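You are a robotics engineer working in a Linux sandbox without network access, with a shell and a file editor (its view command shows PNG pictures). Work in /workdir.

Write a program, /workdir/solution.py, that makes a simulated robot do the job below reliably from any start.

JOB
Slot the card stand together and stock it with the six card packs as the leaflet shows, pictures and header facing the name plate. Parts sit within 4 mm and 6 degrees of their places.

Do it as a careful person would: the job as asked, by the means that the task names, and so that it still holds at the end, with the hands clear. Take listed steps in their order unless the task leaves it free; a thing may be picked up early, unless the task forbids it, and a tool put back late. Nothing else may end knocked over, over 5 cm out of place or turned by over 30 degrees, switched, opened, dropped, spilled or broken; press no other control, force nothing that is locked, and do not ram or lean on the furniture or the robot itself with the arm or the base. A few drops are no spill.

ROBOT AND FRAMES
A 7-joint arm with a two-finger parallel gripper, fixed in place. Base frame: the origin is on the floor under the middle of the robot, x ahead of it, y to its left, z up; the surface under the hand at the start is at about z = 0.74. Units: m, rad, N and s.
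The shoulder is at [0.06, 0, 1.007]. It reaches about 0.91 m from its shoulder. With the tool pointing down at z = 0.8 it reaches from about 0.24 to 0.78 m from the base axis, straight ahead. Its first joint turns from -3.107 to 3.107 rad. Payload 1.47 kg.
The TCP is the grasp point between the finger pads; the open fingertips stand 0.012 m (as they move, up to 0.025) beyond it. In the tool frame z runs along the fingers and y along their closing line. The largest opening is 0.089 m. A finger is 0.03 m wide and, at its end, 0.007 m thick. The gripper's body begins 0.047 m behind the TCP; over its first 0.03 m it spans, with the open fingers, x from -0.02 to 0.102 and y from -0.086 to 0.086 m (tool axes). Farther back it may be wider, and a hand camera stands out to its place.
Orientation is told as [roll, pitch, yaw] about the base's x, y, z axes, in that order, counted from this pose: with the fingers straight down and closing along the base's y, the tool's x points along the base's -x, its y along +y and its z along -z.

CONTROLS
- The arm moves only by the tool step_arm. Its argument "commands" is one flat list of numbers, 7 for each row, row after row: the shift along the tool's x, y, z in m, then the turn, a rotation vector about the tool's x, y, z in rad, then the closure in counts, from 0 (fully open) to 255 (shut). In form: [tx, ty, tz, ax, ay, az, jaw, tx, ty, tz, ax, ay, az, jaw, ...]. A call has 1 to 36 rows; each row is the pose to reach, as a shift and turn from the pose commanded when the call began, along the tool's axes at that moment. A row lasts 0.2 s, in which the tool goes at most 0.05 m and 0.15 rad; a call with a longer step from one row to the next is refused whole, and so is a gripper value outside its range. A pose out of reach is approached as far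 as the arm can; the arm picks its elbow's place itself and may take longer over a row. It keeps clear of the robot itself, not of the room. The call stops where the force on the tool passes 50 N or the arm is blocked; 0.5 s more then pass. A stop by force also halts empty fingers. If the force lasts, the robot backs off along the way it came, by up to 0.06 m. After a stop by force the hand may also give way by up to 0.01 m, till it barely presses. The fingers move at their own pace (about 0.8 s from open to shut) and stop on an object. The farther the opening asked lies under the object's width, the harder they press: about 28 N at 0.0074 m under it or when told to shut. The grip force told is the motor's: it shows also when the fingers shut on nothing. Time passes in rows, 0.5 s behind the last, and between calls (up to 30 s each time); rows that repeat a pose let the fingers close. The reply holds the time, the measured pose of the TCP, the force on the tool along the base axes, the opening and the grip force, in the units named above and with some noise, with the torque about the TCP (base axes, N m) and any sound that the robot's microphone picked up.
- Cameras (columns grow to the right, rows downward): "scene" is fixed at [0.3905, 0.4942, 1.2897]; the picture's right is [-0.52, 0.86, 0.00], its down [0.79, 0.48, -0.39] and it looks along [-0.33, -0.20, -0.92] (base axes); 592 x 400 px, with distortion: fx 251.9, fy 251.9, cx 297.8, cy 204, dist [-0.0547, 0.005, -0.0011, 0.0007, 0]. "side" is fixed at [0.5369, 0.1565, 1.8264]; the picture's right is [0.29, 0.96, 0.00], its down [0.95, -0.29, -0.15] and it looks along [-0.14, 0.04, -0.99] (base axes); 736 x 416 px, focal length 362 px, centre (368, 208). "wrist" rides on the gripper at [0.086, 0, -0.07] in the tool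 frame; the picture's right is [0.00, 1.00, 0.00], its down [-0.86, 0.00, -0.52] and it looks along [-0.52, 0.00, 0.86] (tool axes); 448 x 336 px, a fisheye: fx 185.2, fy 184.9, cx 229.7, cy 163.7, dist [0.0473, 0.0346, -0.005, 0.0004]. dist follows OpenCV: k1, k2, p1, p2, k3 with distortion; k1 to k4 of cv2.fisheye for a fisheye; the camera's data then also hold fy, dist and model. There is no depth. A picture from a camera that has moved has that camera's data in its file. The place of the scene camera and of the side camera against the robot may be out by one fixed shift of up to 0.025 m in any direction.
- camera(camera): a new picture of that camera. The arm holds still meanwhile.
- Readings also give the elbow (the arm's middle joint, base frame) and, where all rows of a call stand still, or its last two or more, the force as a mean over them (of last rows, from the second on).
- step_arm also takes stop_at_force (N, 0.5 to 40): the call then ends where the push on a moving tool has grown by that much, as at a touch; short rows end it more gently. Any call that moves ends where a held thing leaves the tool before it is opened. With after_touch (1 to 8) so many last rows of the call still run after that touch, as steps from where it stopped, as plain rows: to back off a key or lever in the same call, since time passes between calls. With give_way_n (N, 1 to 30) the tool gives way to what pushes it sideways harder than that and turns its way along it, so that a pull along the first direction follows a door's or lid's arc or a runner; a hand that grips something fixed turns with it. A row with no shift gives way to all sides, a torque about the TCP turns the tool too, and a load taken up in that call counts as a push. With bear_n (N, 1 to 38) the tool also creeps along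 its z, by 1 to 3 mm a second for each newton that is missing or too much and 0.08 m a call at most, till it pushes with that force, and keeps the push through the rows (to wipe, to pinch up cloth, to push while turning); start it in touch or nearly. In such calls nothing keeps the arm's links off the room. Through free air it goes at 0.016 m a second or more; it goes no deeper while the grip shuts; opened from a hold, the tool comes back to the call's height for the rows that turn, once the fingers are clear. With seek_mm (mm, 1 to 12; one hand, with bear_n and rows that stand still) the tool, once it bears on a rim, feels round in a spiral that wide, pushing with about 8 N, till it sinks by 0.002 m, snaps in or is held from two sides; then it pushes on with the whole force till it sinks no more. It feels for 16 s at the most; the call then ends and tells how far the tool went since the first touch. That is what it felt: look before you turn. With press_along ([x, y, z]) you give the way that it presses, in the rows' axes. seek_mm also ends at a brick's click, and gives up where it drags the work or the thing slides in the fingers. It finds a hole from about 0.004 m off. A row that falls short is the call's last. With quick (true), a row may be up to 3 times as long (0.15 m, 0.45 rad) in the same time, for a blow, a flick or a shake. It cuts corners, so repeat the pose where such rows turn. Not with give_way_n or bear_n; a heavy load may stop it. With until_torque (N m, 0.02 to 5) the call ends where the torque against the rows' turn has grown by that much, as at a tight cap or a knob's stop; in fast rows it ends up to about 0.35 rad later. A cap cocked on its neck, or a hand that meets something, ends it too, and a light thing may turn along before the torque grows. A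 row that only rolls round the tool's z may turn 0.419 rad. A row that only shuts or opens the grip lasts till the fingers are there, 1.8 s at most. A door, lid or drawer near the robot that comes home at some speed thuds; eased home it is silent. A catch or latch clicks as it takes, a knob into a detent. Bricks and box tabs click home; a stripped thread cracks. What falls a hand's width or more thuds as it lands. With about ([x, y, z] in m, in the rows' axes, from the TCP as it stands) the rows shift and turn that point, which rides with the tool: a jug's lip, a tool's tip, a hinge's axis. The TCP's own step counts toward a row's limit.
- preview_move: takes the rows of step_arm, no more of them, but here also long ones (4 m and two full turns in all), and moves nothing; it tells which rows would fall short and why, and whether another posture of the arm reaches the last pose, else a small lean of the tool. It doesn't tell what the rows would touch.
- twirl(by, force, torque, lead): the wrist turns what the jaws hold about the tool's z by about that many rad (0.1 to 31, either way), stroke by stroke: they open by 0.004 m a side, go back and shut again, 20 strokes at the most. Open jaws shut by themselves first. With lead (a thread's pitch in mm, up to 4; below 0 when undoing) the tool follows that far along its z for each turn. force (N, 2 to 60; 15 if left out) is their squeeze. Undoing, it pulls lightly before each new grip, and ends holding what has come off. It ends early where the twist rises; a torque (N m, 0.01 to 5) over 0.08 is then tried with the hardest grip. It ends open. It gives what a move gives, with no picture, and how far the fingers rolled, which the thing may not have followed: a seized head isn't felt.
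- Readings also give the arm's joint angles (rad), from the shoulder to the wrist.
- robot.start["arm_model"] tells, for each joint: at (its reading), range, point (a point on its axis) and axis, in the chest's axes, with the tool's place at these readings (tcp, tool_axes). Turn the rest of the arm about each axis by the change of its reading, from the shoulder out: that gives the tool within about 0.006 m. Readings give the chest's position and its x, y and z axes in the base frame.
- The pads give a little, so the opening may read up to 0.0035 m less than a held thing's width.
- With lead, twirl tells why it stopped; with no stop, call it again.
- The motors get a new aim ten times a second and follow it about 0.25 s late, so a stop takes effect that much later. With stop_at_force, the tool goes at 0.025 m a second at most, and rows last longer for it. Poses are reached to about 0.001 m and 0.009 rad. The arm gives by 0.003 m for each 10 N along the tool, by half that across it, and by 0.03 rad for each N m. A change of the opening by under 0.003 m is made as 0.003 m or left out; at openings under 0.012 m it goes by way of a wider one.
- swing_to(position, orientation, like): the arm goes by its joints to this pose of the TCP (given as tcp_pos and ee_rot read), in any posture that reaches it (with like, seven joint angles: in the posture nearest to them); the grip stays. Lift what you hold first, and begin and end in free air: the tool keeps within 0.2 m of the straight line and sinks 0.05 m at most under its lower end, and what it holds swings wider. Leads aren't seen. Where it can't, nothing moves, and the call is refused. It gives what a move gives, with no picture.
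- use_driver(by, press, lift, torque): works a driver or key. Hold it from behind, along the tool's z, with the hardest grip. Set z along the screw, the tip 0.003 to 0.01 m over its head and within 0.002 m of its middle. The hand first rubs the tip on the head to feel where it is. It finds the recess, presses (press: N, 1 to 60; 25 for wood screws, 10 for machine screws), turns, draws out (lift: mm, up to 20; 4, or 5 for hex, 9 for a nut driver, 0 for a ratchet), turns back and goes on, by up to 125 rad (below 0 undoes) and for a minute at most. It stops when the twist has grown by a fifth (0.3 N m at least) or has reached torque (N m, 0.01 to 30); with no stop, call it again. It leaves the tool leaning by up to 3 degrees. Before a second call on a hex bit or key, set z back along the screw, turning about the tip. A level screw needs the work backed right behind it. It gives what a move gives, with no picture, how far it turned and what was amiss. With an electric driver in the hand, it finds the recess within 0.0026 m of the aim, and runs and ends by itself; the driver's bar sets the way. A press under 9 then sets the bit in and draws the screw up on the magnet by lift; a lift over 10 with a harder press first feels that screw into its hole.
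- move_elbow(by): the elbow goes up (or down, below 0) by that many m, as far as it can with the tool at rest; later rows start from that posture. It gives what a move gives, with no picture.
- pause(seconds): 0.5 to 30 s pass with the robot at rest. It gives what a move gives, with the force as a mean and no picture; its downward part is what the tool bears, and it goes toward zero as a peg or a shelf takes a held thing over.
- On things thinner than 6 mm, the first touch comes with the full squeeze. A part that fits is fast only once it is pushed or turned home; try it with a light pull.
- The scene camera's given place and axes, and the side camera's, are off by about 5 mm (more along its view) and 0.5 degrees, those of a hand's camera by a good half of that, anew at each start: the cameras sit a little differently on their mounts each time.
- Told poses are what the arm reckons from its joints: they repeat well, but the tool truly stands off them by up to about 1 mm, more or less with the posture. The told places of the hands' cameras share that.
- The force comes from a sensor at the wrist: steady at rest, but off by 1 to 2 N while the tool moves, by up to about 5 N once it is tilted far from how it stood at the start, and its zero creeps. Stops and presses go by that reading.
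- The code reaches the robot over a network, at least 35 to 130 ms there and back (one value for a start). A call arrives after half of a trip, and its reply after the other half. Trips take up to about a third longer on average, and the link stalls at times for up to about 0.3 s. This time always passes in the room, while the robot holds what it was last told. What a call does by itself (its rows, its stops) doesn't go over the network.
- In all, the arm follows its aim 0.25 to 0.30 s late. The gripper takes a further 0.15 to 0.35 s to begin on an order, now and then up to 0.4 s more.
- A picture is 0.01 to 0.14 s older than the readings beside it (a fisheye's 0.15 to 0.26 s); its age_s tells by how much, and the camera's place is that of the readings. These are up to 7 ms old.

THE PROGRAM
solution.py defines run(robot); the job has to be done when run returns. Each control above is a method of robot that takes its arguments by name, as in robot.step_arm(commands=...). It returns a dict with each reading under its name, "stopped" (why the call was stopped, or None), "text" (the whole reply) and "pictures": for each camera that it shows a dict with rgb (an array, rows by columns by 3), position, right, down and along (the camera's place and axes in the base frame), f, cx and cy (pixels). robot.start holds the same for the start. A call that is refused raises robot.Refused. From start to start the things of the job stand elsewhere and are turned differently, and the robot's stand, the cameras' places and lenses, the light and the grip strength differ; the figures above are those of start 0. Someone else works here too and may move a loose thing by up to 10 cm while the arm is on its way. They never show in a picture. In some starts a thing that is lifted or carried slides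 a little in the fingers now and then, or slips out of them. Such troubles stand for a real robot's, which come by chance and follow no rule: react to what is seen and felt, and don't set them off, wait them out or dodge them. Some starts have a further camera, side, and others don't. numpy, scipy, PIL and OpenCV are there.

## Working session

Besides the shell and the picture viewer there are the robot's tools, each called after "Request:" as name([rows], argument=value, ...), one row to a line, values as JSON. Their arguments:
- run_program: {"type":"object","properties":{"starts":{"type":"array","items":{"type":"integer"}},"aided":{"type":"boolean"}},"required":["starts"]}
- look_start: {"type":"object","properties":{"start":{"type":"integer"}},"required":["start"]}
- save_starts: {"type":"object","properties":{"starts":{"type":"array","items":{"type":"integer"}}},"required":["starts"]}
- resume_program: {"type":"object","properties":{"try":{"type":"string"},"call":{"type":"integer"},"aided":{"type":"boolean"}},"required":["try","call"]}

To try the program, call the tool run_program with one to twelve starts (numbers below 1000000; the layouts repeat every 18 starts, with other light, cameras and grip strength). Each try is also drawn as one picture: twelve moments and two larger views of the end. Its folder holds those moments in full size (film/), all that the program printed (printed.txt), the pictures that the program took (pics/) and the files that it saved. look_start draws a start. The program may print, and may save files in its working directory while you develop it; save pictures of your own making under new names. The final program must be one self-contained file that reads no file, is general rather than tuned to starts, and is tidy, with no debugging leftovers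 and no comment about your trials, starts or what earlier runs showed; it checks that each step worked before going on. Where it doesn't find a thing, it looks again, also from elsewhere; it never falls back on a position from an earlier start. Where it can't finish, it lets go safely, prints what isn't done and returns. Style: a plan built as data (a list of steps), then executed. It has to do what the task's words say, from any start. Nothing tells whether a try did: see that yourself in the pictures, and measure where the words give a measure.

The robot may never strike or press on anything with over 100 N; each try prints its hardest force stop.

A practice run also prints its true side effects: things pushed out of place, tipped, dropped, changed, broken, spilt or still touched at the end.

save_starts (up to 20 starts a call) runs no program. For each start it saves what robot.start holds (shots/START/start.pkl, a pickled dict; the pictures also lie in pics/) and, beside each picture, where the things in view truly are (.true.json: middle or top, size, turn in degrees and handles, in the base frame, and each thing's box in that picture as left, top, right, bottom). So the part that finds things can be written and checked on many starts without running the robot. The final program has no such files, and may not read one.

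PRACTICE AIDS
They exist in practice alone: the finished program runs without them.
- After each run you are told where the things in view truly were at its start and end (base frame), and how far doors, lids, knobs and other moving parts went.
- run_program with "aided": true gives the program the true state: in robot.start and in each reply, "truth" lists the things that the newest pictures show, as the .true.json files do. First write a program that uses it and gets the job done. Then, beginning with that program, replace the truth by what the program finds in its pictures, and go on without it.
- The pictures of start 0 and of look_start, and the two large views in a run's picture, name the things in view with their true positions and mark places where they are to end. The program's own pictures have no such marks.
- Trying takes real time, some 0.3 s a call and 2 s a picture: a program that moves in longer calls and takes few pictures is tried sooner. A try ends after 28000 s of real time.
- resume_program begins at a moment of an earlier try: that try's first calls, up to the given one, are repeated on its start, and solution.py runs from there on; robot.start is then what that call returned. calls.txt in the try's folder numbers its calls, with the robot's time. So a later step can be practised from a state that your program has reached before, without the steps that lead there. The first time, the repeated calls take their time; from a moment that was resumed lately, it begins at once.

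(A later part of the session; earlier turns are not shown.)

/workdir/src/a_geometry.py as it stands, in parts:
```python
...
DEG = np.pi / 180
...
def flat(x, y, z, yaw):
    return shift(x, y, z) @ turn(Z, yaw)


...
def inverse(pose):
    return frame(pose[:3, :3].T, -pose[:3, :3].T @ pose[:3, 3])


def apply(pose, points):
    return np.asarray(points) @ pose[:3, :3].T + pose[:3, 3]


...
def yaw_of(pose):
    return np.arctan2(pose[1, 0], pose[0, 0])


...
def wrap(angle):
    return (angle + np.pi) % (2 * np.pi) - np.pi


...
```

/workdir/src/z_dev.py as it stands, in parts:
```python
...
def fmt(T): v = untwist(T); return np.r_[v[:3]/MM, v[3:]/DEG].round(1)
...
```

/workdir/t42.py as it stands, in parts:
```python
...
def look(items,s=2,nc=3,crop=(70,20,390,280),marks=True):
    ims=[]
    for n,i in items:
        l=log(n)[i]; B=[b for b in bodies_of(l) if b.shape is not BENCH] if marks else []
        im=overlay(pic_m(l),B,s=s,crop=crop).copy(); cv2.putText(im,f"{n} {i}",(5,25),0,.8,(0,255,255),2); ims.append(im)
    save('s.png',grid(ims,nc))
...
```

```bash
cd /workdir; cat runs/025_start66/printed.txt | head -20; grep -n -E '^\*\*|find|move ' runs/025_start66/detail.txt | cut -c1-200 | head -120
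```

```text
Traceback (most recent call last):
  File "solution.py", line 2005, in run
    try: _run(robot)
         ~~~~^^^^^^^
  File "solution.py", line 1923, in run
    trouble = worker.attempt(step)
  File "solution.py", line 2030, in attempt
    return super().attempt(step)
           ~~~~~~~~~~~~~~~^^^^^^
  File "solution.py", line 1906, in attempt
    self.take_stock(self.plinth.pose[:3, 3] if self.focus is None else self.focus)
    ~~~~~~~~~~~~~~~^^^^^^^^^^^^^^^^^^^^^^^^^^^^^^^^^^^^^^^^^^^^^^^^^^^^^^^^^^^^^^^
  File "solution.py", line 2033, in take_stock
    if self.fails > 6: raise RuntimeError('gave up')
                       ^^^^^^^^^^^^^^^^^^^^^^^^^^^^^
RuntimeError: gave up

t184 #27 TROUBLE the right side does not go in right side z0.890; swung tall rail -0.4 -0.2 -10.7 0.1 -1.1 -0.1; t410 #54 TROUBLE test drop shelf z0.979; lose shelf; review shelf redo []; t503 #67 TROUBLE test drop shelf z0.989; lose shelf; lose shelf; move shelf aside w4 lean 28>0; t797 #102 TROUBLE the shelf does not go in shelf z0.974; t931 #119 TROUBLE the shelf does not go in shelf z0.975; lose shelf; t1195 #152 TROUBLE the shelf does not go in shelf z0.976; t1401 #179 TROUBLE the shelf does not go in shelf z0.971; t1534 #196 TROUBLE the shelf does not go in shelf z0.972; t1665 #213 TROUBLE the shelf does not go in shelf z0.972 | worst 1.4
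2:  find rack True 7 0.88/1588 2s [133.3 349.  746.   -0.    0.  -45. ]
3:  find plinth True 7 0.99/675 1s [370.7 220.1 764.   -0.   -0.   84.4]
5:  find strawberry pack True 10 0.98/474 2s [490.1  83.3 784.5   0.1  -0.3 -42. ]
6:  find strawberry pack True 10 0.97/544 2s [ 533.4  -74.8  785.4    0.1    0.5 -149.1]
7:  find sunflower pack True 10 0.96/388 2s [605.9  60.6 785.3  -0.2   0.  -63.9]
8:  find sunflower pack True 10 0.89/274 2s [768.3 198.6 784.9 162.2  77.6   0.8]
9:  find rose pack True 10 0.94/509 2s [635.4 215.9 784.6  -0.3  -0.3 141.7]
10:  find rose pack True 10 0.95/363 2s [698.7 137.9 784.5  43.4 174.4  -0.1]
11:  find shelf True 10 0.97/425 3s [628.2 136.5 747.3  -0.2   0.4 134.8]
12:  find shelf True 10 0.98/333 3s [493.7 356.5 747.6  -0.1  -0.1 135. ]
13:  find shelf True 10 0.95/272 3s [717.   54.2 748.1  -0.6   0.2  47.1]
15:move left side final w5 lean 0>0
24:move right side final w5 lean 0>0
49:** t184 #27 TROUBLE the right side does not go in right side z0.890
58:move right side final w5 lean 10>10
66:move low rail final w5 lean 0>0
74:move tall rail final w5 lean 0>0
82:move tall rail final w5 lean 1>0
88:** swung tall rail -0.4 -0.2 -10.7 0.1 -1.1 -0.1
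91:move header final w5 lean 0>0
99:move shelf final w4 lean 15>15
105:** t410 #54 TROUBLE test drop shelf z0.979
107:** lose shelf
110:  find shelf True 3 0.97/284 1s [630.6 140.8 746.5   1.   -0.4 -48.4]
112:move shelf final w4 lean 15>15
125:** review shelf redo []
126:move shelf final w4 lean 0>0
132:** t503 #67 TROUBLE test drop shelf z0.989
134:** lose shelf
137:** lose shelf
138:  find shelf True 3 0.95/236 2s [ 454.2  319.1  778.8 -107.9   54.2  -52. ]
139:  find shelf False 3 0.65/134 6s [314.5 208.8 910.  -55.7 -50.6  73.4]
140:  find shelf False 3 0.65/134 6s [314.5 208.8 910.  -55.7 -50.6  73.4]
141:  find shelf False 7 0.33/369 15s [305.9 226.9 928.8  32.5  32.8  78.2]
142:  find shelf False 13 0.34/147 28s [297.3 542.7 755.3  27.6  63.8 123.3]
143:  find shelf True 19 0.73/77 40s [756.1 322.5 762.3 -84.9 -34.9  36.1]
145:** move shelf aside w4 lean 28>0
153:move shelf final w4 lean 65>25
178:** t797 #102 TROUBLE the shelf does not go in shelf z0.974
187:move shelf final w4 lean 15>15
212:** t931 #119 TROUBLE the shelf does not go in shelf z0.975
220:** lose shelf
221:  find shelf False 3 0.42/96 6s [437.6 245.2 773.3  61.6  33.8  73.1]
222:  find shelf False 7 0.23/67 12s [ 859.2  -86.5  767.8  -25.8   42.2 -146.2]
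223:  find shelf False 13 0.57/44 25s [ 727.5  360.   751.3    3.6    0.9 -116.3]
224:  find shelf False 19 0.60/290 38s [ 749.6  335.1  752.2  -12.4   32.3 -132.1]
226:move shelf final w4 lean 15>15
251:** t1195 #152 TROUBLE the shelf does not go in shelf z0.976
259:  find shelf False 3 0.38/167 6s [296.9 540.5 753.6 -37.9  18.7 -43. ]
260:  find shelf False 7 0.28/336 14s [321.9 510.9 761.4  20.7  54.3 124.6]
261:  find shelf True 13 0.73/62 27s [ 752.1  320.6  759.7   41.5 -101.4 -100.1]
263:move shelf final w4 lean 15>15
288:** t1401 #179 TROUBLE the shelf does not go in shelf z0.971
297:move shelf final w4 lean 15>15
322:** t1534 #196 TROUBLE the shelf does not go in shelf z0.972
331:move shelf final w4 lean 15>15
356:** t1665 #213 TROUBLE the shelf does not go in shelf z0.972
```

```bash
cd /workdir; cat dev.py data.py t42.py t40.py t49.py; ls runs/025_start66
```

```text
import glob,sys,types,pickle,json
def source(): return ''.join(open(f).read() for f in sorted(glob.glob('/workdir/src/[a-y]_*.py')))
open('/workdir/sol.py','w').write(source())
from sol import *
from lib0 import save,rect,start,truth
np.set_printoptions(suppress=True,precision=3,linewidth=200)
def load(run,name='log.pkl'): return pickle.load(open(glob.glob(f'/workdir/runs/{run}_*')[0]+'/'+name,'rb'))
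def pic_of(l,mount=None): return Picture(l['pic'],mount or Body('m',None,CAMERA),l['width'])
def asdict(p): return dict(rgb=np.sqrt(p.rgb*255).astype(np.uint8),position=p.pose[:3,3],right=p.pose[:3,0],down=p.pose[:3,1],along=p.pose[:3,2],f=p.focal[0],fy=p.focal[1],cx=p.centre[0],cy=p.centre[1],dist=p.dist,model='fisheye' if p.fisheye else 'radial')
def fmt(T): v=untwist(T); return np.r_[v[:3]/MM,v[3:]/DEG].round(2)
def overlay(p,bodies,others=(),s=3,crop=None):
    im=p.rgb/np.percentile(p.rgb,99.5); im=(np.clip(im,0,1)**0.35*255).astype(np.uint8); im=cv2.resize(im,None,fx=s,fy=s,interpolation=cv2.INTER_CUBIC)
    for b in bodies:
        i,px,n=clear_edges(p,b,[*bodies,*others])
        if not len(i): continue
        o,st=nearest_edges(edge_profiles(p,px,n,1.75))
        for q,oo,ss in zip(px,o,st):
            cv2.circle(im,tuple((((q+.5)*s-.5)*16).astype(int)),14,(0,255,0) if abs(oo)<1 and ss>2.5*p.grain else (255,0,0),-1,cv2.LINE_AA,4)
    if crop is not None: im=im[crop[1]*s:crop[3]*s,crop[0]*s:crop[2]*s]
    return im[::-1,::-1]
def grid(ims,nc):
    h=max(i.shape[0] for i in ims); w=max(i.shape[1] for i in ims)
    ims=[np.pad(i,((0,h-i.shape[0]),(0,w-i.shape[1]),(0,0))) for i in ims]
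    while len(ims)%nc: ims.append(ims[0]*0)
    return np.vstack([np.hstack(ims[i:i+nc]) for i in range(0,len(ims),nc)])
def true_pose(t):
    """pose of the shape frame from a truth entry (upright things)"""
    n=t['name']; c=np.array(t['centre']); yaw=t['yaw']*DEG
    if 'plinth' in n: return PLINTH,flat(c[0],c[1],t['foot_top_z'][1],yaw)
    if 'shelf' in n: return SHELF,flat(c[0],c[1],t['foot_top_z'][0],yaw)
    if 'pack' in n: return PACK,flat(*c,yaw)@turn(X,-t['tilt']*DEG)
    if 'low rail' in n: return LOW_RAIL,flat(c[0],c[1],t['foot_top_z'][0],yaw)
    if 'tall rail' in n: return TALL_RAIL,flat(c[0],c[1],t['foot_top_z'][0],yaw)
    if 'header' in n: return HEADER,flat(c[0],c[1],t['foot_top_z'][0],yaw)
    if 'side' in n: return LEFT_SIDE,flat(c[0],c[1],t['foot_top_z'][0],yaw)
import sol
def bodies_of(l,key='after',L=None):
    st=l.get(key) or l['before']
    return [Body(s['name'],getattr(sol,s['shape']),s['pose'].copy()) for s in st]
def pic_m(l,mount=None,fitted=True):
    p=pic_of(l,mount or Body('m',None,l['mount'] if l['mount'][0,3]>.05 else CAMERA@l['mount']))
    if 'hand' in l and fitted: p.hand.local=l['hand']
    return p
def show(run,idx,s=2,nc=2,crop=(20,0,440,290),key='after'):
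    L=load(run); ims=[]
    for i in idx:
        l=L[i]; B=[b for b in bodies_of(l,key) if b.shape is not BENCH]
        im=overlay(pic_m(l),B,s=s,crop=crop).copy(); cv2.putText(im,f"{i} {l['tag']}",(5,25),0,.8,(0,255,255),2); ims.append(im)
    save('s.png',grid(ims,nc))
def shown(run,idx,s=2,nc=2,crop=(20,0,440,290),key='after',marks=True):
    L=pickle.load(open(f'/workdir/runs/{run}/log.pkl','rb')); ims=[]
    for i in idx:
        l=L[i]; B=[b for b in bodies_of(l,key) if b.shape is not BENCH] if marks else []
        im=overlay(pic_m(l),B,s=s,crop=crop).copy(); cv2.putText(im,f"{i} {l['tag']}",(5,25),0,.8,(0,255,255),2); ims.append(im)
    save('s.png',grid(ims,nc))
from dev import *
import os
def logs():
    out=[]
    for f in sorted(glob.glob('/workdir/runs/0*/log.pkl')):
        n=os.path.basename(os.path.dirname(f))
        if int(n[:3])>=14: out.append(n)
    return out
def log(n): return pickle.load(open(f'/workdir/runs/{n}/log.pkl','rb'))
def survey_of(n):
    L=[l for l in log(n)[:35] if l["tag"]=="survey" and "after" in l]; return L
from t40 import *
def look(items,s=2,nc=3,crop=(70,20,390,280),marks=True):
    ims=[]
    for n,i in items:
        l=log(n)[i]; B=[b for b in bodies_of(l) if b.shape is not BENCH] if marks else []
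        im=overlay(pic_m(l),B,s=s,crop=crop).copy(); cv2.putText(im,f"{n} {i}",(5,25),0,.8,(0,255,255),2); ims.append(im)
    save('s.png',grid(ims,nc))
if __name__=='__main__': look(eval(sys.argv[1]))
from data import *
def state(n,i,key='before'):
    L=log(n); w=Worker.__new__(Worker); w.things=bodies_of(L[i],key); w.bench=w.things[0]; w.rack=[b for b in w.things if b.name=='rack'][0]; w.plinth=[b for b in w.things if b.name=='plinth'][0]; w.placed={}; w.missing=[]; w.held=None; w.failed=[]
    for s,b in zip(L[i][key],w.things):
        if s['parent']=='rack': b.put(b.pose,w.rack)
    for st in FITTINGS:
        for s,b in zip(L[i][key],w.things):
            if s['placed'] and b.name==st.part and w.in_place(st,b,.01,.2): w.placed[st]=b; b.put(b.pose,w.plinth)
    return w
if __name__=='__main__':
  for n,i in (('021_start28',19),):
    w=state(n,i); st=next(s for s in FITTINGS if s not in w.placed); print(st.part)
    for b in w.things:
        if b.name==st.part and b not in w.placed.values():
            sp=w.start(b); G=w.goals(st,sp.room); c,g,goal=best_grip(sp,G); print(c,g)
            for g in range(0,28):
                print(g,GRIPS[b.shape][2][g].round(1),sp.guess[g].round(1),round(sp.tightness(g),1),[(x.guess[g].round(1),round(x.tightness(g),1)) for x in G]) if g in(12,13,14,15) else 0
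# true end errors from the last truth in aided logs
from data import *
def errors(T):
    pl=[t for t in T if 'plinth' in t['name']][0]; P=flat(*pl['centre'][:2],.764,pl['yaw']*DEG); out=[]
    for st in FITTINGS:
        sh=SHAPES[st.part]; lo=(sh.boxes[:,0]-sh.boxes[:,1]).min(0); hi=(sh.boxes[:,0]+sh.boxes[:,1]).max(0); want=np.array(st.place)*MM+(lo+hi)/2
        key='side' if 'side' in st.part else st.part.split(' pack')[0]
        c=[(np.linalg.norm(apply(inverse(P),t['centre'])-want),t['tilt'],abs(wrap((t['yaw']-pl['yaw'])*DEG*(1+st.reversible))/(1+st.reversible))/DEG,apply(inverse(P),t['centre'])-want) for t in T if key in t['name']]
        out.append(min(c,key=lambda c:c[0]) if c else (9,0,0,0))
    return out
if __name__=='__main__':
  for n in logs():
    if n[:3] in sys.argv[1:]:
        L=log(n); T={}
        T=max((l['truth'] for l in L[-3:]),key=len); e=errors(T)
        print(n,len(T),' '.join(f'{x[0]*1000:.1f}' for x in e),'| tilt',max(abs(x[1]) for x in e),'yaw',round(max(x[2] for x in e)))
calls.txt
detail.txt
film
film.png
log.pkl
pics
printed.txt
solution.py
```

```bash
cd /workdir; sed -n '20,66p;126,215p' runs/025_start66/detail.txt | cut -c1-220; python -c "
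from t42 import *
look([('025_start66',i) for i in (67,68,69,92,102,103)],s=2,nc=3)"
```

```text
13 t107 measure_load left side 0.90/99 d[-0.2 0.1 0.1 -0.1 0.0 -0.2] hand[-0.5 0.2 -0.4] 
  >> 110.8 ["stopped in row 8: the force on the tool changed by as much as was asked; the commanded pose now lies on the row's line, as far along as the tool got"] stopped in row 8: the force on the tool changed by as mu
  feel True -0.4 -0.4 -6.7 -0.2 0.0 0.0 | 0.0 0.1 0.3
14 t114 put left side 0.93/158 d[-0.1 -0.2 1.4 0.0 0.1 -0.1] hand[-0.6 -0.0 -0.4] 
move right side final w5 lean 0>0
15 t122 take right side 0.93/156 d[0.5 0.3 0.1 -0.3 -0.0 0.5] hand[0.8 -0.7 0.6] 
  feel False -0.1 0.4 -0.8 0.1 0.2 -0.1 | -0.2 0.1 -0.2
16 t127 take right side 0.94/103 d[-0.2 -0.1 -0.1 0.1 -0.0 -0.1] hand[0.8 -0.4 1.0] 
  feel False -0.3 -0.1 -0.5 0.1 0.2 -0.1 | 0.2 -0.2 -0.4
17 t140 measure_load right side 0.86/102 d[-0.0 -0.0 0.4 0.0 -0.0 -0.0] hand[-0.9 -0.3 0.1] 
  feel True -0.1 0.1 -15.0 0.1 -0.2 -0.1 | -0.2 -0.3 -0.3
18 t144 measure_load right side 0.96/100 d[-0.0 -0.0 0.2 0.0 -0.0 -0.1] hand[-0.9 -0.4 0.2] 
  feel True 0.5 0.1 -16.2 0.0 0.0 0.2 | 0.1 -0.2 -0.5
19 t149 measure_load right side 0.90/106 d[-0.0 -0.2 0.8 0.0 0.0 -0.0] hand[-0.6 -0.3 0.2] 
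  feel True -0.0 0.4 -15.8 -0.3 -0.2 0.2 | -0.6 -0.5 -0.2
20 t153 measure_load right side 0.87/104 d[0.0 -0.1 0.2 0.0 -0.0 -0.0] hand[-0.7 -0.3 0.1] 
  feel True -0.4 -0.2 -15.9 -0.1 -0.1 0.1 | -1.1 0.3 -0.3
21 t157 measure_load right side 0.91/106 d[0.2 0.1 0.5 -0.1 -0.1 0.1] hand[-0.8 -0.3 0.2] 
  feel True -0.3 0.2 -16.1 -0.1 0.1 0.0 | -0.7 0.0 -0.4
22 t162 measure_load right side 0.92/104 d[-0.1 -0.2 0.3 0.0 0.0 -0.1] hand[-0.9 -0.3 -0.2] 
  feel True 0.4 -0.1 -16.5 -0.1 0.1 0.1 | -0.2 0.0 -0.7
23 t166 measure_load right side 0.90/106 d[-0.0 0.1 0.6 -0.1 0.0 -0.0] hand[-0.9 -0.3 -0.1] 
  feel True -0.1 0.5 -15.8 -0.1 -0.3 -0.1 | -0.1 -0.3 -0.3
24 t170 measure_load right side 0.87/106 d[0.0 0.0 0.5 -0.0 -0.0 0.0] hand[-0.8 -0.5 0.2] 
  feel True 1.1 -0.5 -15.0 0.1 0.3 -0.1 | -0.2 0.1 -0.5
25 t175 measure_load right side 0.85/103 d[0.1 0.1 0.3 -0.1 -0.1 0.1] hand[-0.9 -0.6 0.1] 
  feel True -0.1 0.6 -14.0 -0.0 -0.1 -0.1 | -0.7 -0.4 0.2
26 t180 measure_load right side 0.79/106 d[-0.1 -0.3 -0.4 0.1 0.1 -0.1] hand[-0.6 -0.6 0.2] 
  feel True 0.2 -0.5 -12.8 0.2 0.4 -0.1 | -0.7 0.6 0.8
** t184 #27 TROUBLE the right side does not go in right side z0.890
   at ['attempt', 'install', 'shift_part', 'shift_part', 'put']
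  feel False -0.5 0.3 -0.7 -0.1 0.3 -0.0 | -0.4 0.4 -0.6
27 t198 measure_load right side 0.89/108 d[0.1 0.1 1.2 -0.0 -0.0 0.0] hand[0.9 -0.7 0.6] 
  feel True 0.5 0.0 -12.3 0.0 -0.3 -0.1 | -0.2 0.1 0.2
28 t205 put right side 0.86/158 d[0.6 -0.5 1.0 0.6 -0.5 -0.2] hand[0.9 -0.7 0.5] 
  feel False -0.1 -0.2 -0.4 0.0 -0.2 -0.0 | -0.2 -0.1 -0.2
adjust 3 #32 1.0 -1.1 0.1 -0.0 0.1 -0.1 rack:0.93 low :0.97 tall:0.88 tall:0.87 left:0.80 righ:0.87 head:0.96 plin:0.98 stra:0.96 stra:0.33 sunf:0.94 sunf:0.83 rose:0.94 rose:0.84 shel:0.86 shel:0.94 shel:0.70
adjust 3 #32 1.0 -1.1 0.1 -0.0 0.1 -0.1 rack:0.93 low :0.97 tall:0.89 tall:0.89 left:0.81 righ:0.89 head:0.96 plin:0.98 stra:0.96 stra:0.33 sunf:0.96 sunf:0.83 rose:0.94 rose:0.87 shel:0.86 shel:0.95 shel:0.70
move right side final w5 lean 10>10
32 t232 take right side 0.93/172 d[0.1 0.2 0.1 0.2 0.0 0.2] hand[-0.4 -0.6 0.8] 
  feel False 0.1 0.3 -0.4 -0.2 0.0 0.2 | -0.1 0.3 0.2
33 t237 take right side 0.93/115 d[-0.0 -0.0 0.0 -0.0 -0.2 0.1] hand[-0.6 -0.1 1.3] 
  feel False -0.2 -0.3 -0.1 -0.2 0.0 0.2 | -0.2 -0.2 -0.3
34 t249 measure_load right side 0.94/114 d[-0.1 0.0 -0.4 -0.0 0.0 -0.1] hand[-0.9 -0.5 0.2] shelf:0.66
  feel True -1.5 0.2 -7.1 0.2 0.2 0.1 | 0.1 -0.2 1.2
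35 t256 put right side 0.96/169 d[0.2 -0.0 1.2 0.2 0.1 0.0] hand[-0.5 -0.4 -0.1] shelf:0.46
move low rail final w5 lean 0>0
move shelf final w4 lean 0>0
65 t490 take shelf 0.97/106 d[0.0 0.4 0.1 0.0 -0.0 -0.1] hand[-1.0 0.6 1.7] 
  feel False -0.3 -0.0 0.5 0.0 0.0 0.1 | -0.5 0.2 0.5
66 t495 take shelf 0.99/178 d[-0.4 0.3 0.5 -0.0 -0.1 0.0] hand[-0.8 -0.1 1.4] 
  feel False -0.0 -0.2 -0.1 0.0 0.0 0.1 | -0.2 0.1 -0.5
  >> 501.7 ['heard: thud'] None
** t503 #67 TROUBLE test drop shelf z0.989
   at ['attempt', 'install', 'shift_part', 'shift_part', 'put', 'go']
** lose shelf
  feel False -0.2 -0.5 -0.7 -0.1 0.4 -0.0 | -0.4 0.0 0.1
adjust 3 #70 1.0 -1.1 0.1 -0.0 0.1 -0.1 rack:0.98 low :0.90 tall:0.87 tall:0.95 left:0.78 righ:0.80 head:0.90 plin:0.84 stra:0.97 stra:0.99 sunf:0.96 sunf:0.71 rose:0.97 rose:0.94 shel:0.46 shel:0.97
** lose shelf
  find shelf True 3 0.95/236 2s [ 454.2  319.1  778.8 -107.9   54.2  -52. ]
  find shelf False 3 0.65/134 6s [314.5 208.8 910.  -55.7 -50.6  73.4]
  find shelf False 3 0.65/134 6s [314.5 208.8 910.  -55.7 -50.6  73.4]
  find shelf False 7 0.33/369 15s [305.9 226.9 928.8  32.5  32.8  78.2]
  find shelf False 13 0.34/147 28s [297.3 542.7 755.3  27.6  63.8 123.3]
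  find shelf True 19 0.73/77 40s [756.1 322.5 762.3 -84.9 -34.9  36.1]
adjust 19 #86 1.0 -1.1 0.1 -0.0 0.1 -0.1 rack:1.00 low :0.92 tall:0.87 tall:0.88 left:0.76 righ:0.82 head:0.75 plin:0.73 stra:0.97 stra:0.98 sunf:0.97 sunf:0.97 rose:0.96 rose:0.97 shel:0.97 shel:0.96 shel:0.76
** move shelf aside w4 lean 28>0
86 t698 take shelf 0.83/245 d[-0.2 1.1 -0.2 1.6 0.1 0.1] hand[0.2 -0.3 1.7] 
  feel False 0.6 0.1 0.1 0.1 -0.1 -0.2 | -0.5 0.5 0.0
87 t703 take shelf 0.91/272 d[-0.2 -0.8 -0.7 -0.4 -0.0 -0.1] hand[0.9 -0.2 1.3] 
  feel False 0.3 0.0 0.0 0.0 -0.1 0.0 | -0.6 0.3 -0.3
88 t717 measure_load shelf 0.80/270 d[-0.1 0.2 0.1 -0.1 -0.0 0.1] hand[-1.0 -0.4 0.2] 
  feel True 0.2 -1.0 -6.9 -0.2 -0.1 -0.0 | -0.9 0.2 0.9
89 t724 put shelf 0.92/243 d[0.1 -0.2 0.6 -0.4 0.0 0.0] hand[-1.0 -0.2 0.6] 
move shelf final w4 lean 65>25
90 t732 take shelf 0.96/242 d[0.1 -0.1 -0.3 0.1 -0.1 -0.0] hand[1.9 0.2 1.7] 
  feel False 0.1 -0.5 0.1 0.2 0.1 -0.1 | -1.6 0.5 0.0
91 t737 take shelf 0.97/224 d[-0.4 -0.3 0.1 -0.2 0.2 0.0] hand[2.1 -0.9 1.3] 
  feel False -0.2 -0.2 0.3 0.2 0.1 -0.1 | -1.3 0.8 -0.2
92 t750 measure_load shelf 0.96/224 d[0.1 -0.6 0.3 0.0 -0.0 -0.0] hand[-1.2 -0.1 1.1] 
  feel True -4.1 -1.0 -9.7 -0.2 -0.2 -0.0 | -0.8 0.2 1.1
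93 t755 measure_load shelf 0.97/224 d[-0.1 -0.1 0.2 0.1 0.2 0.1] hand[-1.2 -0.2 0.8] 
  feel True -4.1 -0.1 -10.3 0.3 0.3 -0.1 | -0.5 0.2 1.0
94 t759 measure_load shelf 0.96/224 d[-0.1 0.1 0.1 0.1 0.2 -0.0] hand[-1.1 -0.3 0.8] 
  feel True -4.3 -0.6 -10.1 0.0 0.2 -0.1 | -0.5 0.1 1.0
95 t764 measure_load shelf 0.96/224 d[-0.1 0.1 0.0 0.1 0.1 0.1] hand[-1.2 -0.5 1.2] 
  feel True -4.3 -0.6 -9.7 -0.1 0.2 -0.0 | -0.7 0.2 1.1
96 t769 measure_load shelf 0.96/224 d[0.0 0.1 0.0 0.0 -0.0 -0.0] hand[-1.3 -0.5 0.9] 
  feel True -4.0 -0.4 -10.1 -0.1 0.2 -0.0 | -0.6 -0.3 1.6
97 t773 measure_load shelf 0.96/224 d[-0.0 0.0 0.1 0.1 0.0 -0.0] hand[-1.2 -0.7 1.2] 
  feel True -4.4 -0.2 -10.3 -0.1 -0.0 -0.1 | -0.8 0.6 1.1
98 t778 measure_load shelf 0.95/224 d[0.0 0.1 0.0 0.2 -0.0 -0.0] hand[-1.4 -0.7 0.9] 
  feel True -4.3 -0.2 -10.4 0.1 -0.0 -0.1 | -0.8 0.2 0.6
99 t783 measure_load shelf 0.95/224 d[0.0 0.2 0.0 0.2 0.2 0.0] hand[-1.4 -0.6 0.8] 
  feel True -4.8 -0.6 -9.8 0.2 -0.0 0.2 | -0.8 0.2 0.5
100 t787 measure_load shelf 0.96/224 d[-0.1 0.1 0.1 0.3 -0.0 0.0] hand[-1.2 -0.7 0.9] 
  feel True -4.5 -0.6 -10.3 -0.0 0.2 0.1 | -0.3 0.2 1.2
101 t792 measure_load shelf 0.96/224 d[-0.1 0.2 0.1 0.1 0.1 0.1] hand[-1.0 -0.9 1.0] 
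  feel True -3.9 -0.4 -10.3 -0.1 0.1 0.2 | -0.5 0.2 1.3
** t797 #102 TROUBLE the shelf does not go in shelf z0.974
   at ['attempt', 'install', 'shift_part', 'shift_part', 'put']
  feel False 0.2 -0.0 0.4 -0.0 0.0 0.1 | -0.6 0.2 0.2
102 t812 measure_load shelf 0.99/224 d[0.3 0.3 -0.0 0.2 -0.5 0.1] hand[-1.3 -0.1 0.3] 
  feel True -3.5 0.4 -7.8 -0.0 -0.1 -0.0 | -0.8 0.3 0.6
103 t819 put shelf 0.99/239 d[0.3 1.0 0.2 -0.0 0.0 0.1] hand[-1.1 -0.6 0.8] 
  feel False 0.0 0.0 -0.2 -0.0 -0.0 -0.1 | -1.0 0.7 0.1
adjust 3 #107 1.0 -1.1 0.1 -0.0 0.1 -0.1 rack:0.99 low :0.62 tall:0.83 tall:0.79 left:0.00 righ:0.80 head:0.89 plin:0.92 stra:0.00 stra:0.00 sunf:0.60 sunf:0.93 rose:0.92 rose:0.94 shel:0.93 shel:0.96 shel:0.00
adjust 3 #107 1.0 -1.1 0.1 -0.0 0.1 -0.1 rack:0.99 low :0.62 tall:0.80 tall:0.64 left:0.00 righ:0.80 head:0.89 plin:0.88 stra:0.00 stra:0.00 sunf:0.60 sunf:0.93 rose:0.92 rose:0.94 shel:0.93 shel:0.96 shel:0.00
move shelf final w4 lean 15>15
107 t866 take shelf 0.98/91 d[-0.0 -0.3 0.0 0.0 0.1 -0.3] hand[-1.2 -1.2 0.9] 
  feel False 0.0 0.4 0.2 0.1 0.0 0.1 | -1.0 0.6 0.8
108 t872 take shelf 0.98/131 d[-0.3 0.3 1.1 -0.0 0.2 0.0] hand[-1.0 -1.7 1.0] 
  feel False 0.3 0.5 0.9 0.1 0.1 0.1 | -0.9 0.3 0.2
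109 t884 measure_load shelf 0.95/223 d[0.0 -0.4 0.4 -0.1 -0.1 0.0] hand[-1.0 -0.6 0.6] 
  feel True -3.1 -0.8 -10.5 0.2 0.0 0.2 | -0.7 0.0 1.1
110 t889 measure_load shelf 0.96/218 d[-0.4 0.0 0.3 -0.1 0.4 -0.0] hand[-0.9 -0.6 0.8] tall rail:0.70
  feel True -3.1 -0.4 -10.4 -0.3 0.1 -0.1 | -0.8 0.2 1.3
111 t894 measure_load shelf 0.96/213 d[-0.0 0.1 0.1 0.1 0.0 0.0] hand[-0.9 -0.8 0.6] 
  feel True -2.8 -0.1 -10.4 0.1 0.1 -0.2 | -0.7 0.4 1.2
112 t898 measure_load shelf 0.94/216 d[-0.2 -0.0 0.1 0.0 0.3 0.0] hand[-1.2 -0.4 0.9] 
  feel True -2.2 -0.1 -10.7 0.5 0.0 0.1 | -0.7 0.4 1.9
113 t903 measure_load shelf 0.97/213 d[-0.3 0.1 0.1 -0.0 0.3 0.1] hand[-1.2 -0.5 0.8] 
  feel True -2.2 -1.0 -11.0 0.1 0.0 0.2 | -0.7 0.1 1.8
114 t908 measure_load shelf 0.95/213 d[-0.3 0.1 -0.1 -0.1 0.1 -0.0] hand[-1.1 -0.8 0.9] 
  feel True -2.5 -0.6 -10.8 -0.0 0.0 0.2 | -0.7 0.4 1.1
115 t912 measure_load shelf 0.97/213 d[0.3 -0.0 0.1 0.1 -0.1 0.1] hand[-0.8 -0.5 0.8] 
  feel True -2.1 -0.4 -11.2 -0.0 -0.0 0.1 | -0.9 0.5 1.2
116 t917 measure_load shelf 0.95/214 d[-0.0 -0.1 -0.0 -0.0 0.1 -0.0] hand[-1.2 -0.6 0.8] 
  feel True -2.6 -0.9 -10.8 -0.1 0.0 0.1 | -1.0 0.3 1.3
117 t921 measure_load shelf 0.98/213 d[-0.1 0.0 0.1 0.1 0.0 0.0] hand[-1.1 -0.4 0.9] 
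  feel True -2.2 -0.7 -11.0 -0.1 -0.0 0.1 | -0.8 -0.1 1.4
118 t926 measure_load shelf 0.98/213 d[-0.2 0.3 0.1 0.1 0.0 -0.1] hand[-1.1 -0.7 0.7] 
  feel True -1.9 -0.7 -11.4 0.0 -0.0 -0.1 | -1.0 0.3 1.6
** t931 #119 TROUBLE the shelf does not go in shelf z0.975
   at ['attempt', 'install', 'shift_part', 'shift_part', 'put']
  feel False 0.3 0.2 0.2 0.0 0.0 -0.1 | -0.9 0.4 0.1
119 t943 measure_load shelf 0.99/174 d[0.5 0.3 -0.0 0.2 -0.3 0.0] hand[-0.9 -1.6 0.8] 
```

View /workdir/v/s.png

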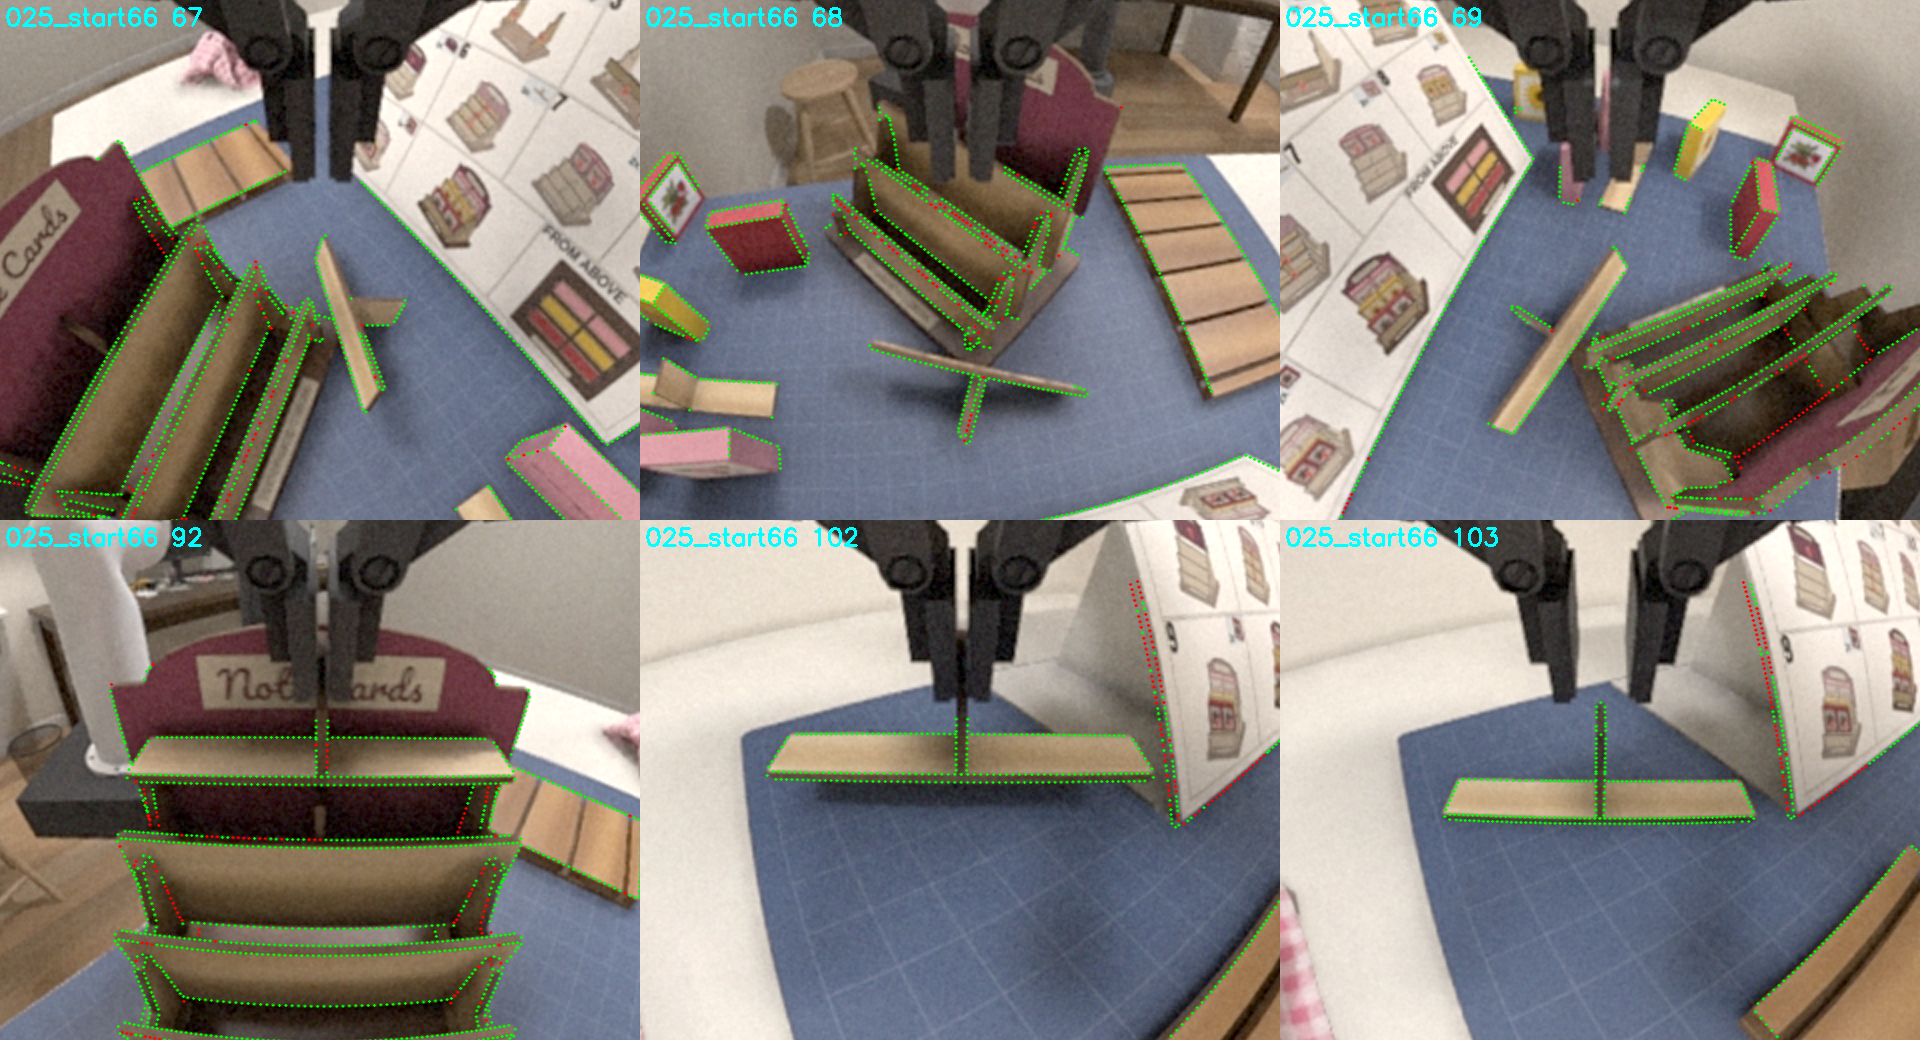

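```bash
cd /workdir; cat > t52.py <<'E'
from t42 import *
n=sys.argv[1]; L=log(n)
for i in eval(sys.argv[2]):
    l=L[i]; st=l['after']; b=st[l['index']]; T=l['truth']
    pl=[t for t in T if 'plinth' in t['name']]
    P=[s for s in st if s['name']=='plinth'][0]['pose']
    sh=getattr(sol,b['shape']); lo=(sh.boxes[:,0]-sh.boxes[:,1]).min(0); hi=(sh.boxes[:,0]+sh.boxes[:,1]).max(0); c=apply(b['pose'],(lo+hi)/2)
    t=min(T,key=lambda t:np.linalg.norm(np.array(t['centre'])-c))
    s=f"{i} {l['tag']} {b['name']} | {t['name']} "
    if pl:
        Pt=flat(*pl[0]['centre'][:2],.764,pl[0]['yaw']*DEG)
        s+=f"est {apply(inverse(P),c)*1000} yaw {wrap(yaw_of(b['pose'])-yaw_of(P))/DEG:.1f} true {apply(inverse(Pt),t['centre'])*1000} yaw {t['yaw']-pl[0]['yaw']} tilt {t['tilt']} plinth err {fmt(inverse(Pt)@P)}"
    print(s)
print(t)
E
python t52.py 025_start66 "[13,14,*range(15,29),34,35]"; python -c "
from t42 import *
look([('025_start66',i) for i in (16,17,22,26,27,34)],s=2,nc=3)"
```

```text
13 measure_load left side | stepped side est [-81.486   1.826  83.209] yaw -0.0 true [-80.503   0.588  82.   ] yaw 0.0 tilt 0 plinth err [ 0.65  1.01 -0.   -0.   -0.    0.27]
14 put left side | stepped side est [-81.445  -0.21   62.404] yaw -0.1 true [-81.288  -1.505  61.   ] yaw 0.0 tilt 0 plinth err [ 0.52  1.   -0.   -0.   -0.    0.35]
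15 take right side | stepped side est [258.52  122.956  60.392] yaw 141.0 true [257.492 123.592  60.   ] yaw -219.0 tilt 0 plinth err [ 0.52  1.   -0.   -0.   -0.    0.35]
16 take right side | stepped side est [258.893 123.099  59.901] yaw 141.0 true [257.492 123.592  60.   ] yaw -219.0 tilt 0 plinth err [ 0.52  1.   -0.   -0.   -0.    0.35]
17 measure_load right side | stepped side est [82.175  1.383 83.049] yaw 0.1 true [82.387  0.615 82.   ] yaw 0.0 tilt 0 plinth err [ 0.63  0.91 -0.   -0.   -0.    0.4 ]
18 measure_load right side | stepped side est [81.539 -0.2   83.746] yaw -0.1 true [81.497 -0.484 83.   ] yaw 0.0 tilt 0 plinth err [ 0.72  1.03 -0.   -0.   -0.    0.51]
19 measure_load right side | stepped side est [81.247 -0.002 84.042] yaw -0.1 true [81.497 -0.484 83.   ] yaw 0.0 tilt 0 plinth err [ 0.6   1.   -0.   -0.   -0.    0.49]
20 measure_load right side | stepped side est [82.417  0.236 83.63 ] yaw -0.1 true [82.492 -0.379 82.   ] yaw 0.0 tilt 1 plinth err [ 0.67  0.96 -0.   -0.   -0.    0.48]
21 measure_load right side | stepped side est [80.961 -0.045 84.037] yaw -0.1 true [80.398  0.406 82.   ] yaw 0.0 tilt 1 plinth err [ 0.47  2.1  -0.   -0.   -0.    0.51]
22 measure_load right side | stepped side est [81.297  0.775 83.947] yaw -0.1 true [81.393  0.511 82.   ] yaw 0.0 tilt 2 plinth err [ 0.57  1.91 -0.   -0.   -0.    0.46]
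23 measure_load right side | stepped side est [81.762 -0.538 84.182] yaw 0.0 true [81.602 -1.478 82.   ] yaw 0.0 tilt 3 plinth err [ 0.37  1.88 -0.   -0.   -0.    0.34]
24 measure_load right side | stepped side est [82.212  1.315 83.717] yaw -0.0 true [81.393  0.511 82.   ] yaw 0.0 tilt 4 plinth err [ 0.48  1.91 -0.   -0.   -0.    0.41]
25 measure_load right side | stepped side est [80.111 -1.341 83.459] yaw 0.2 true [79.822 -3.677 82.   ] yaw 0.0 tilt 5 plinth err [ 0.44  1.9  -0.   -0.   -0.    0.43]
26 measure_load right side | stepped side est [82.573 -1.279 82.763] yaw 0.1 true [81.706 -2.473 82.   ] yaw 1.0 tilt 5 plinth err [ 0.32  1.94 -0.   -0.   -0.    0.46]
27 measure_load right side | stepped side est [258.535 124.083  90.137] yaw 141.2 true [258.068 127.675  88.   ] yaw -219.0 tilt 6 plinth err [ 0.33  2.03 -0.   -0.   -0.    0.42]
28 put right side | stepped side est [259.529 123.24   61.356] yaw 140.8 true [262.832 130.187  60.   ] yaw -219.0 tilt 0 plinth err [ 0.37  2.26 -0.   -0.   -0.    0.44]
34 measure_load right side | stepped side est [82.88   0.97  81.889] yaw -0.1 true [82.282  1.61  81.   ] yaw 0.0 tilt 0 plinth err [-0.07  1.23 -0.   -0.    0.    0.23]
35 put right side | stepped side est [81.817 -0.166 62.188] yaw 0.0 true [80.398  0.406 61.   ] yaw 0.0 tilt 0 plinth err [-0.07  1.16 -0.   -0.    0.    0.42]
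{'name': 'stepped side', 'centre': [0.38, 0.3, 0.825], 'size': [0.012, 0.13, 0.144], 'yaw': 84.0, 'tilt': 0, 'foot_top_z': [0.752, 0.897]}
```

View /workdir/v/s.png

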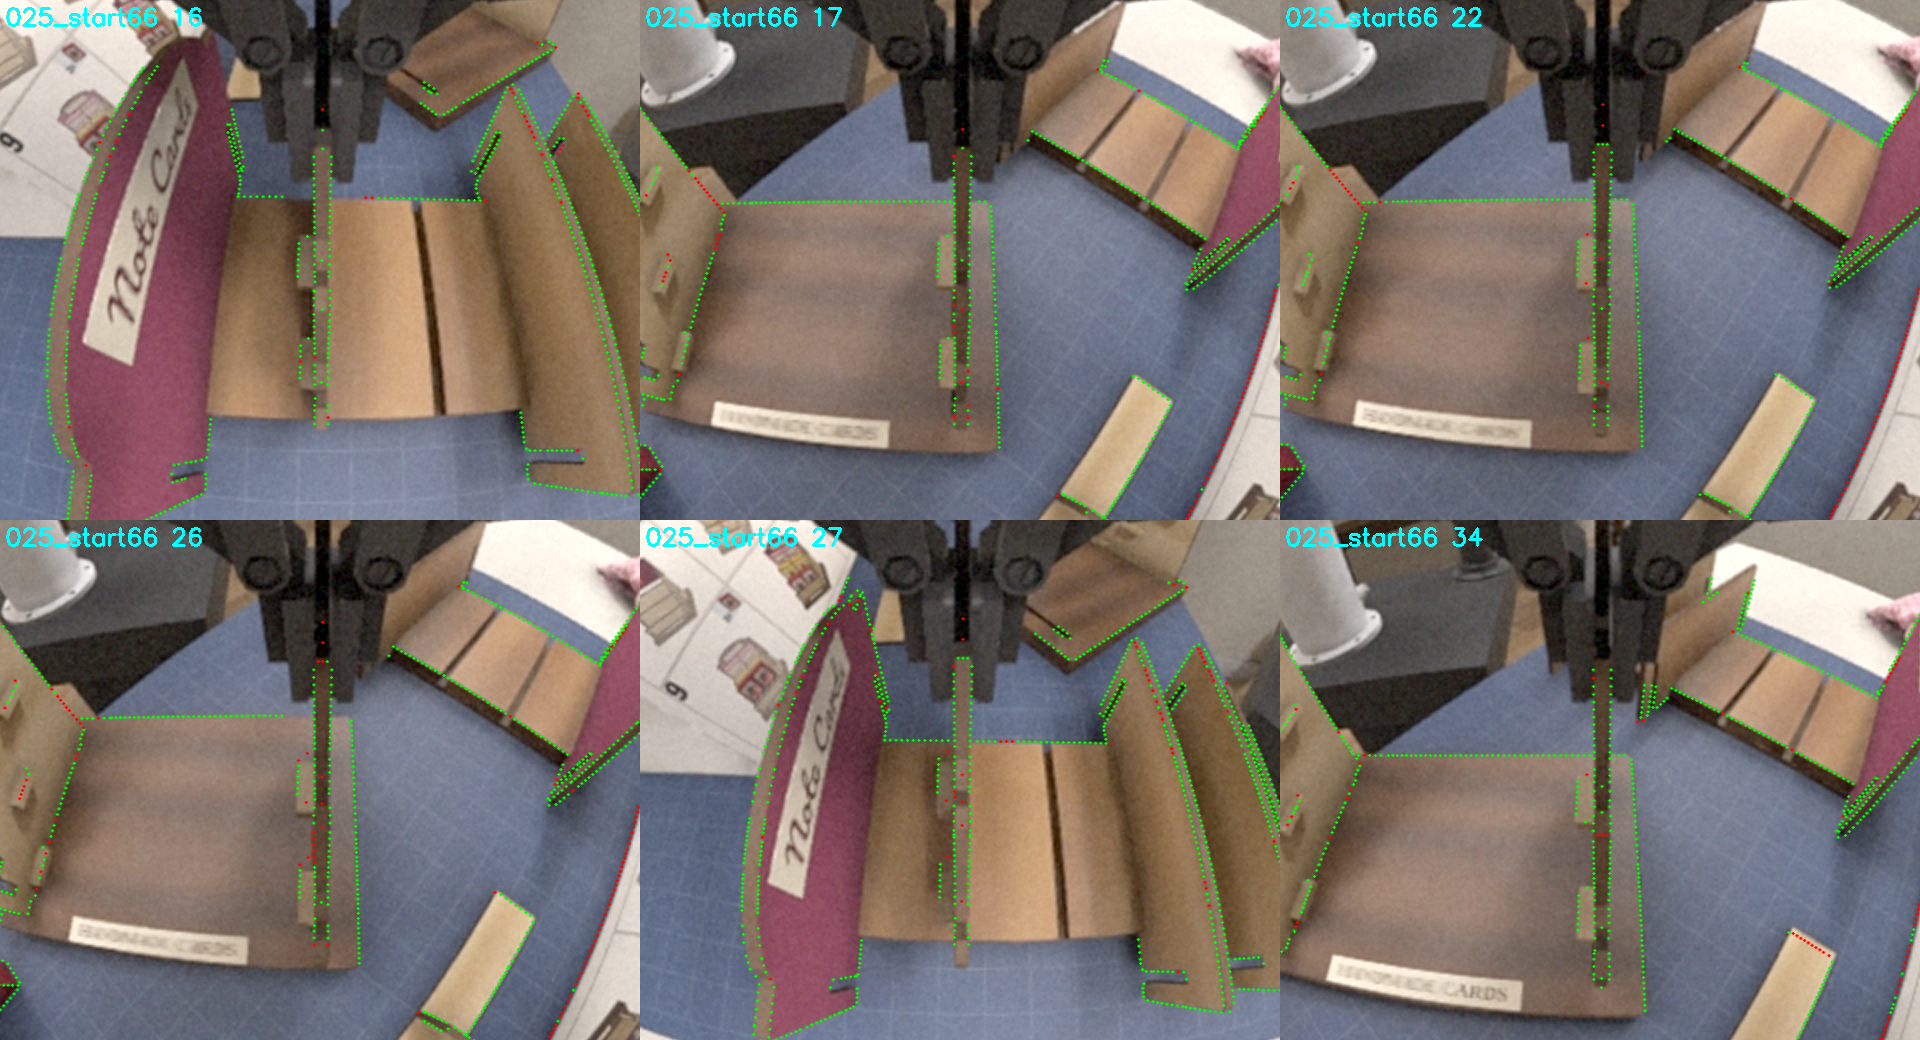

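```bash
cd /workdir; cat > t53.py <<'E'
import glob,re,collections
C=collections.defaultdict(collections.Counter)
for f in sorted(glob.glob('runs/02[1-9]*/detail.txt')):
    cur=None
    for l in open(f):
        m=re.match(r'(\*\* )?move (.*) (final|aside)',l)
        if m: cur=(m[2].split()[-1],m[3]); n=0; t=[]
        if cur and ' measure_load ' in l: n+=1
        if cur and l.startswith('  feel') and n: t.append(l.split()[4])
        if cur and re.match(r'\d+ t\d+ put',l):
            C[cur][n]+=1
            if n>(2 if cur==('shelf','final') else 1): print(f.split('/')[1],cur,n,t)
            cur=None
        if cur and 'not go in' in l: C[cur]['fail']+=1; print(f.split('/')[1],cur,'FAIL',t); cur=None
for k in C: print(k,dict(C[k]))
E
python t53.py; grep -h -B0 -A0 'lose' runs/02[1-5]*/printed.txt | wc -l
```

```text
021_start29 ('rail', 'final') 2 ['-25.6', '-10.5']
021_start31 ('side', 'final') 2 ['-16.5', '-6.3']
022_start42 ('rail', 'final') 2 ['-21.3', '-9.6']
023_start36 ('side', 'final') 2 ['-14.4', '-6.4']
023_start36 ('side', 'final') 4 ['-13.8', '-14.4', '-16.2', '-4.2']
023_start51 ('side', 'aside') 2 ['-18.1', '-5.8']
024_start38 ('side', 'final') 2 ['-14.5', '-6.6']
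024_start44 ('header', 'final') 2 ['-20.7', '-16.6']
024_start53 ('side', 'final') 2 ['-16.3', '-6.3']
024_start53 ('shelf', 'final') 4 ['0.1', '-0.6', '-23.1', '-0.4', '-0.6', '-7.2']
024_start54 ('side', 'final') 2 ['-15.3', '-6.0']
024_start54 ('side', 'final') 4 ['-15.9', '-15.7', '-17.2', '-6.8']
025_start59 ('side', 'final') 2 ['-15.8', '-7.0']
025_start59 ('rail', 'final') 2 ['-19.9', '-7.2']
025_start65 ('header', 'final') 4 ['-55.4', '-55.5', '-55.8', '-9.7']
025_start66 ('side', 'final') FAIL ['-15.0', '-16.2', '-15.8', '-15.9', '-16.1', '-16.5', '-15.8', '-15.0', '-14.0', '-12.8']
025_start66 ('shelf', 'final') FAIL ['-9.7', '-10.3', '-10.1', '-9.7', '-10.1', '-10.3', '-10.4', '-9.8', '-10.3', '-10.3']
025_start66 ('shelf', 'final') FAIL ['-10.5', '-10.4', '-10.4', '-10.7', '-11.0', '-10.8', '-11.2', '-10.8', '-11.0', '-11.4']
025_start66 ('shelf', 'final') FAIL ['-10.7', '-11.1', '-11.4', '-11.5', '-11.8', '-11.2', '-10.9', '-11.6', '-11.7', '-11.8']
025_start66 ('shelf', 'final') FAIL ['-10.8', '-10.7', '-11.1', '-11.2', '-10.9', '-10.8', '-10.6', '-10.9', '-10.8', '-10.8']
025_start66 ('shelf', 'final') FAIL ['-10.6', '-10.6', '-10.6', '-10.7', '-10.9', '-10.6', '-10.8', '-11.0', '-11.0', '-10.9']
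025_start66 ('shelf', 'final') FAIL ['-10.4', '-10.8', '-10.7', '-10.6', '-10.9', '-10.7', '-10.9', '-11.0', '-10.4', '-10.9']
('side', 'final') {1: 62, 2: 6, 4: 2, 'fail': 1}
('rail', 'final') {1: 88, 2: 3}
('header', 'final') {1: 29, 2: 1, 4: 1}
('shelf', 'final') {2: 80, 4: 1, 'fail': 6}
('pack', 'final') {1: 145}
('shelf', 'aside') {1: 20}
('rail', 'aside') {1: 7}
('pack', 'aside') {1: 44}
('header', 'aside') {1: 1}
('side', 'aside') {1: 1, 2: 1}
53
```

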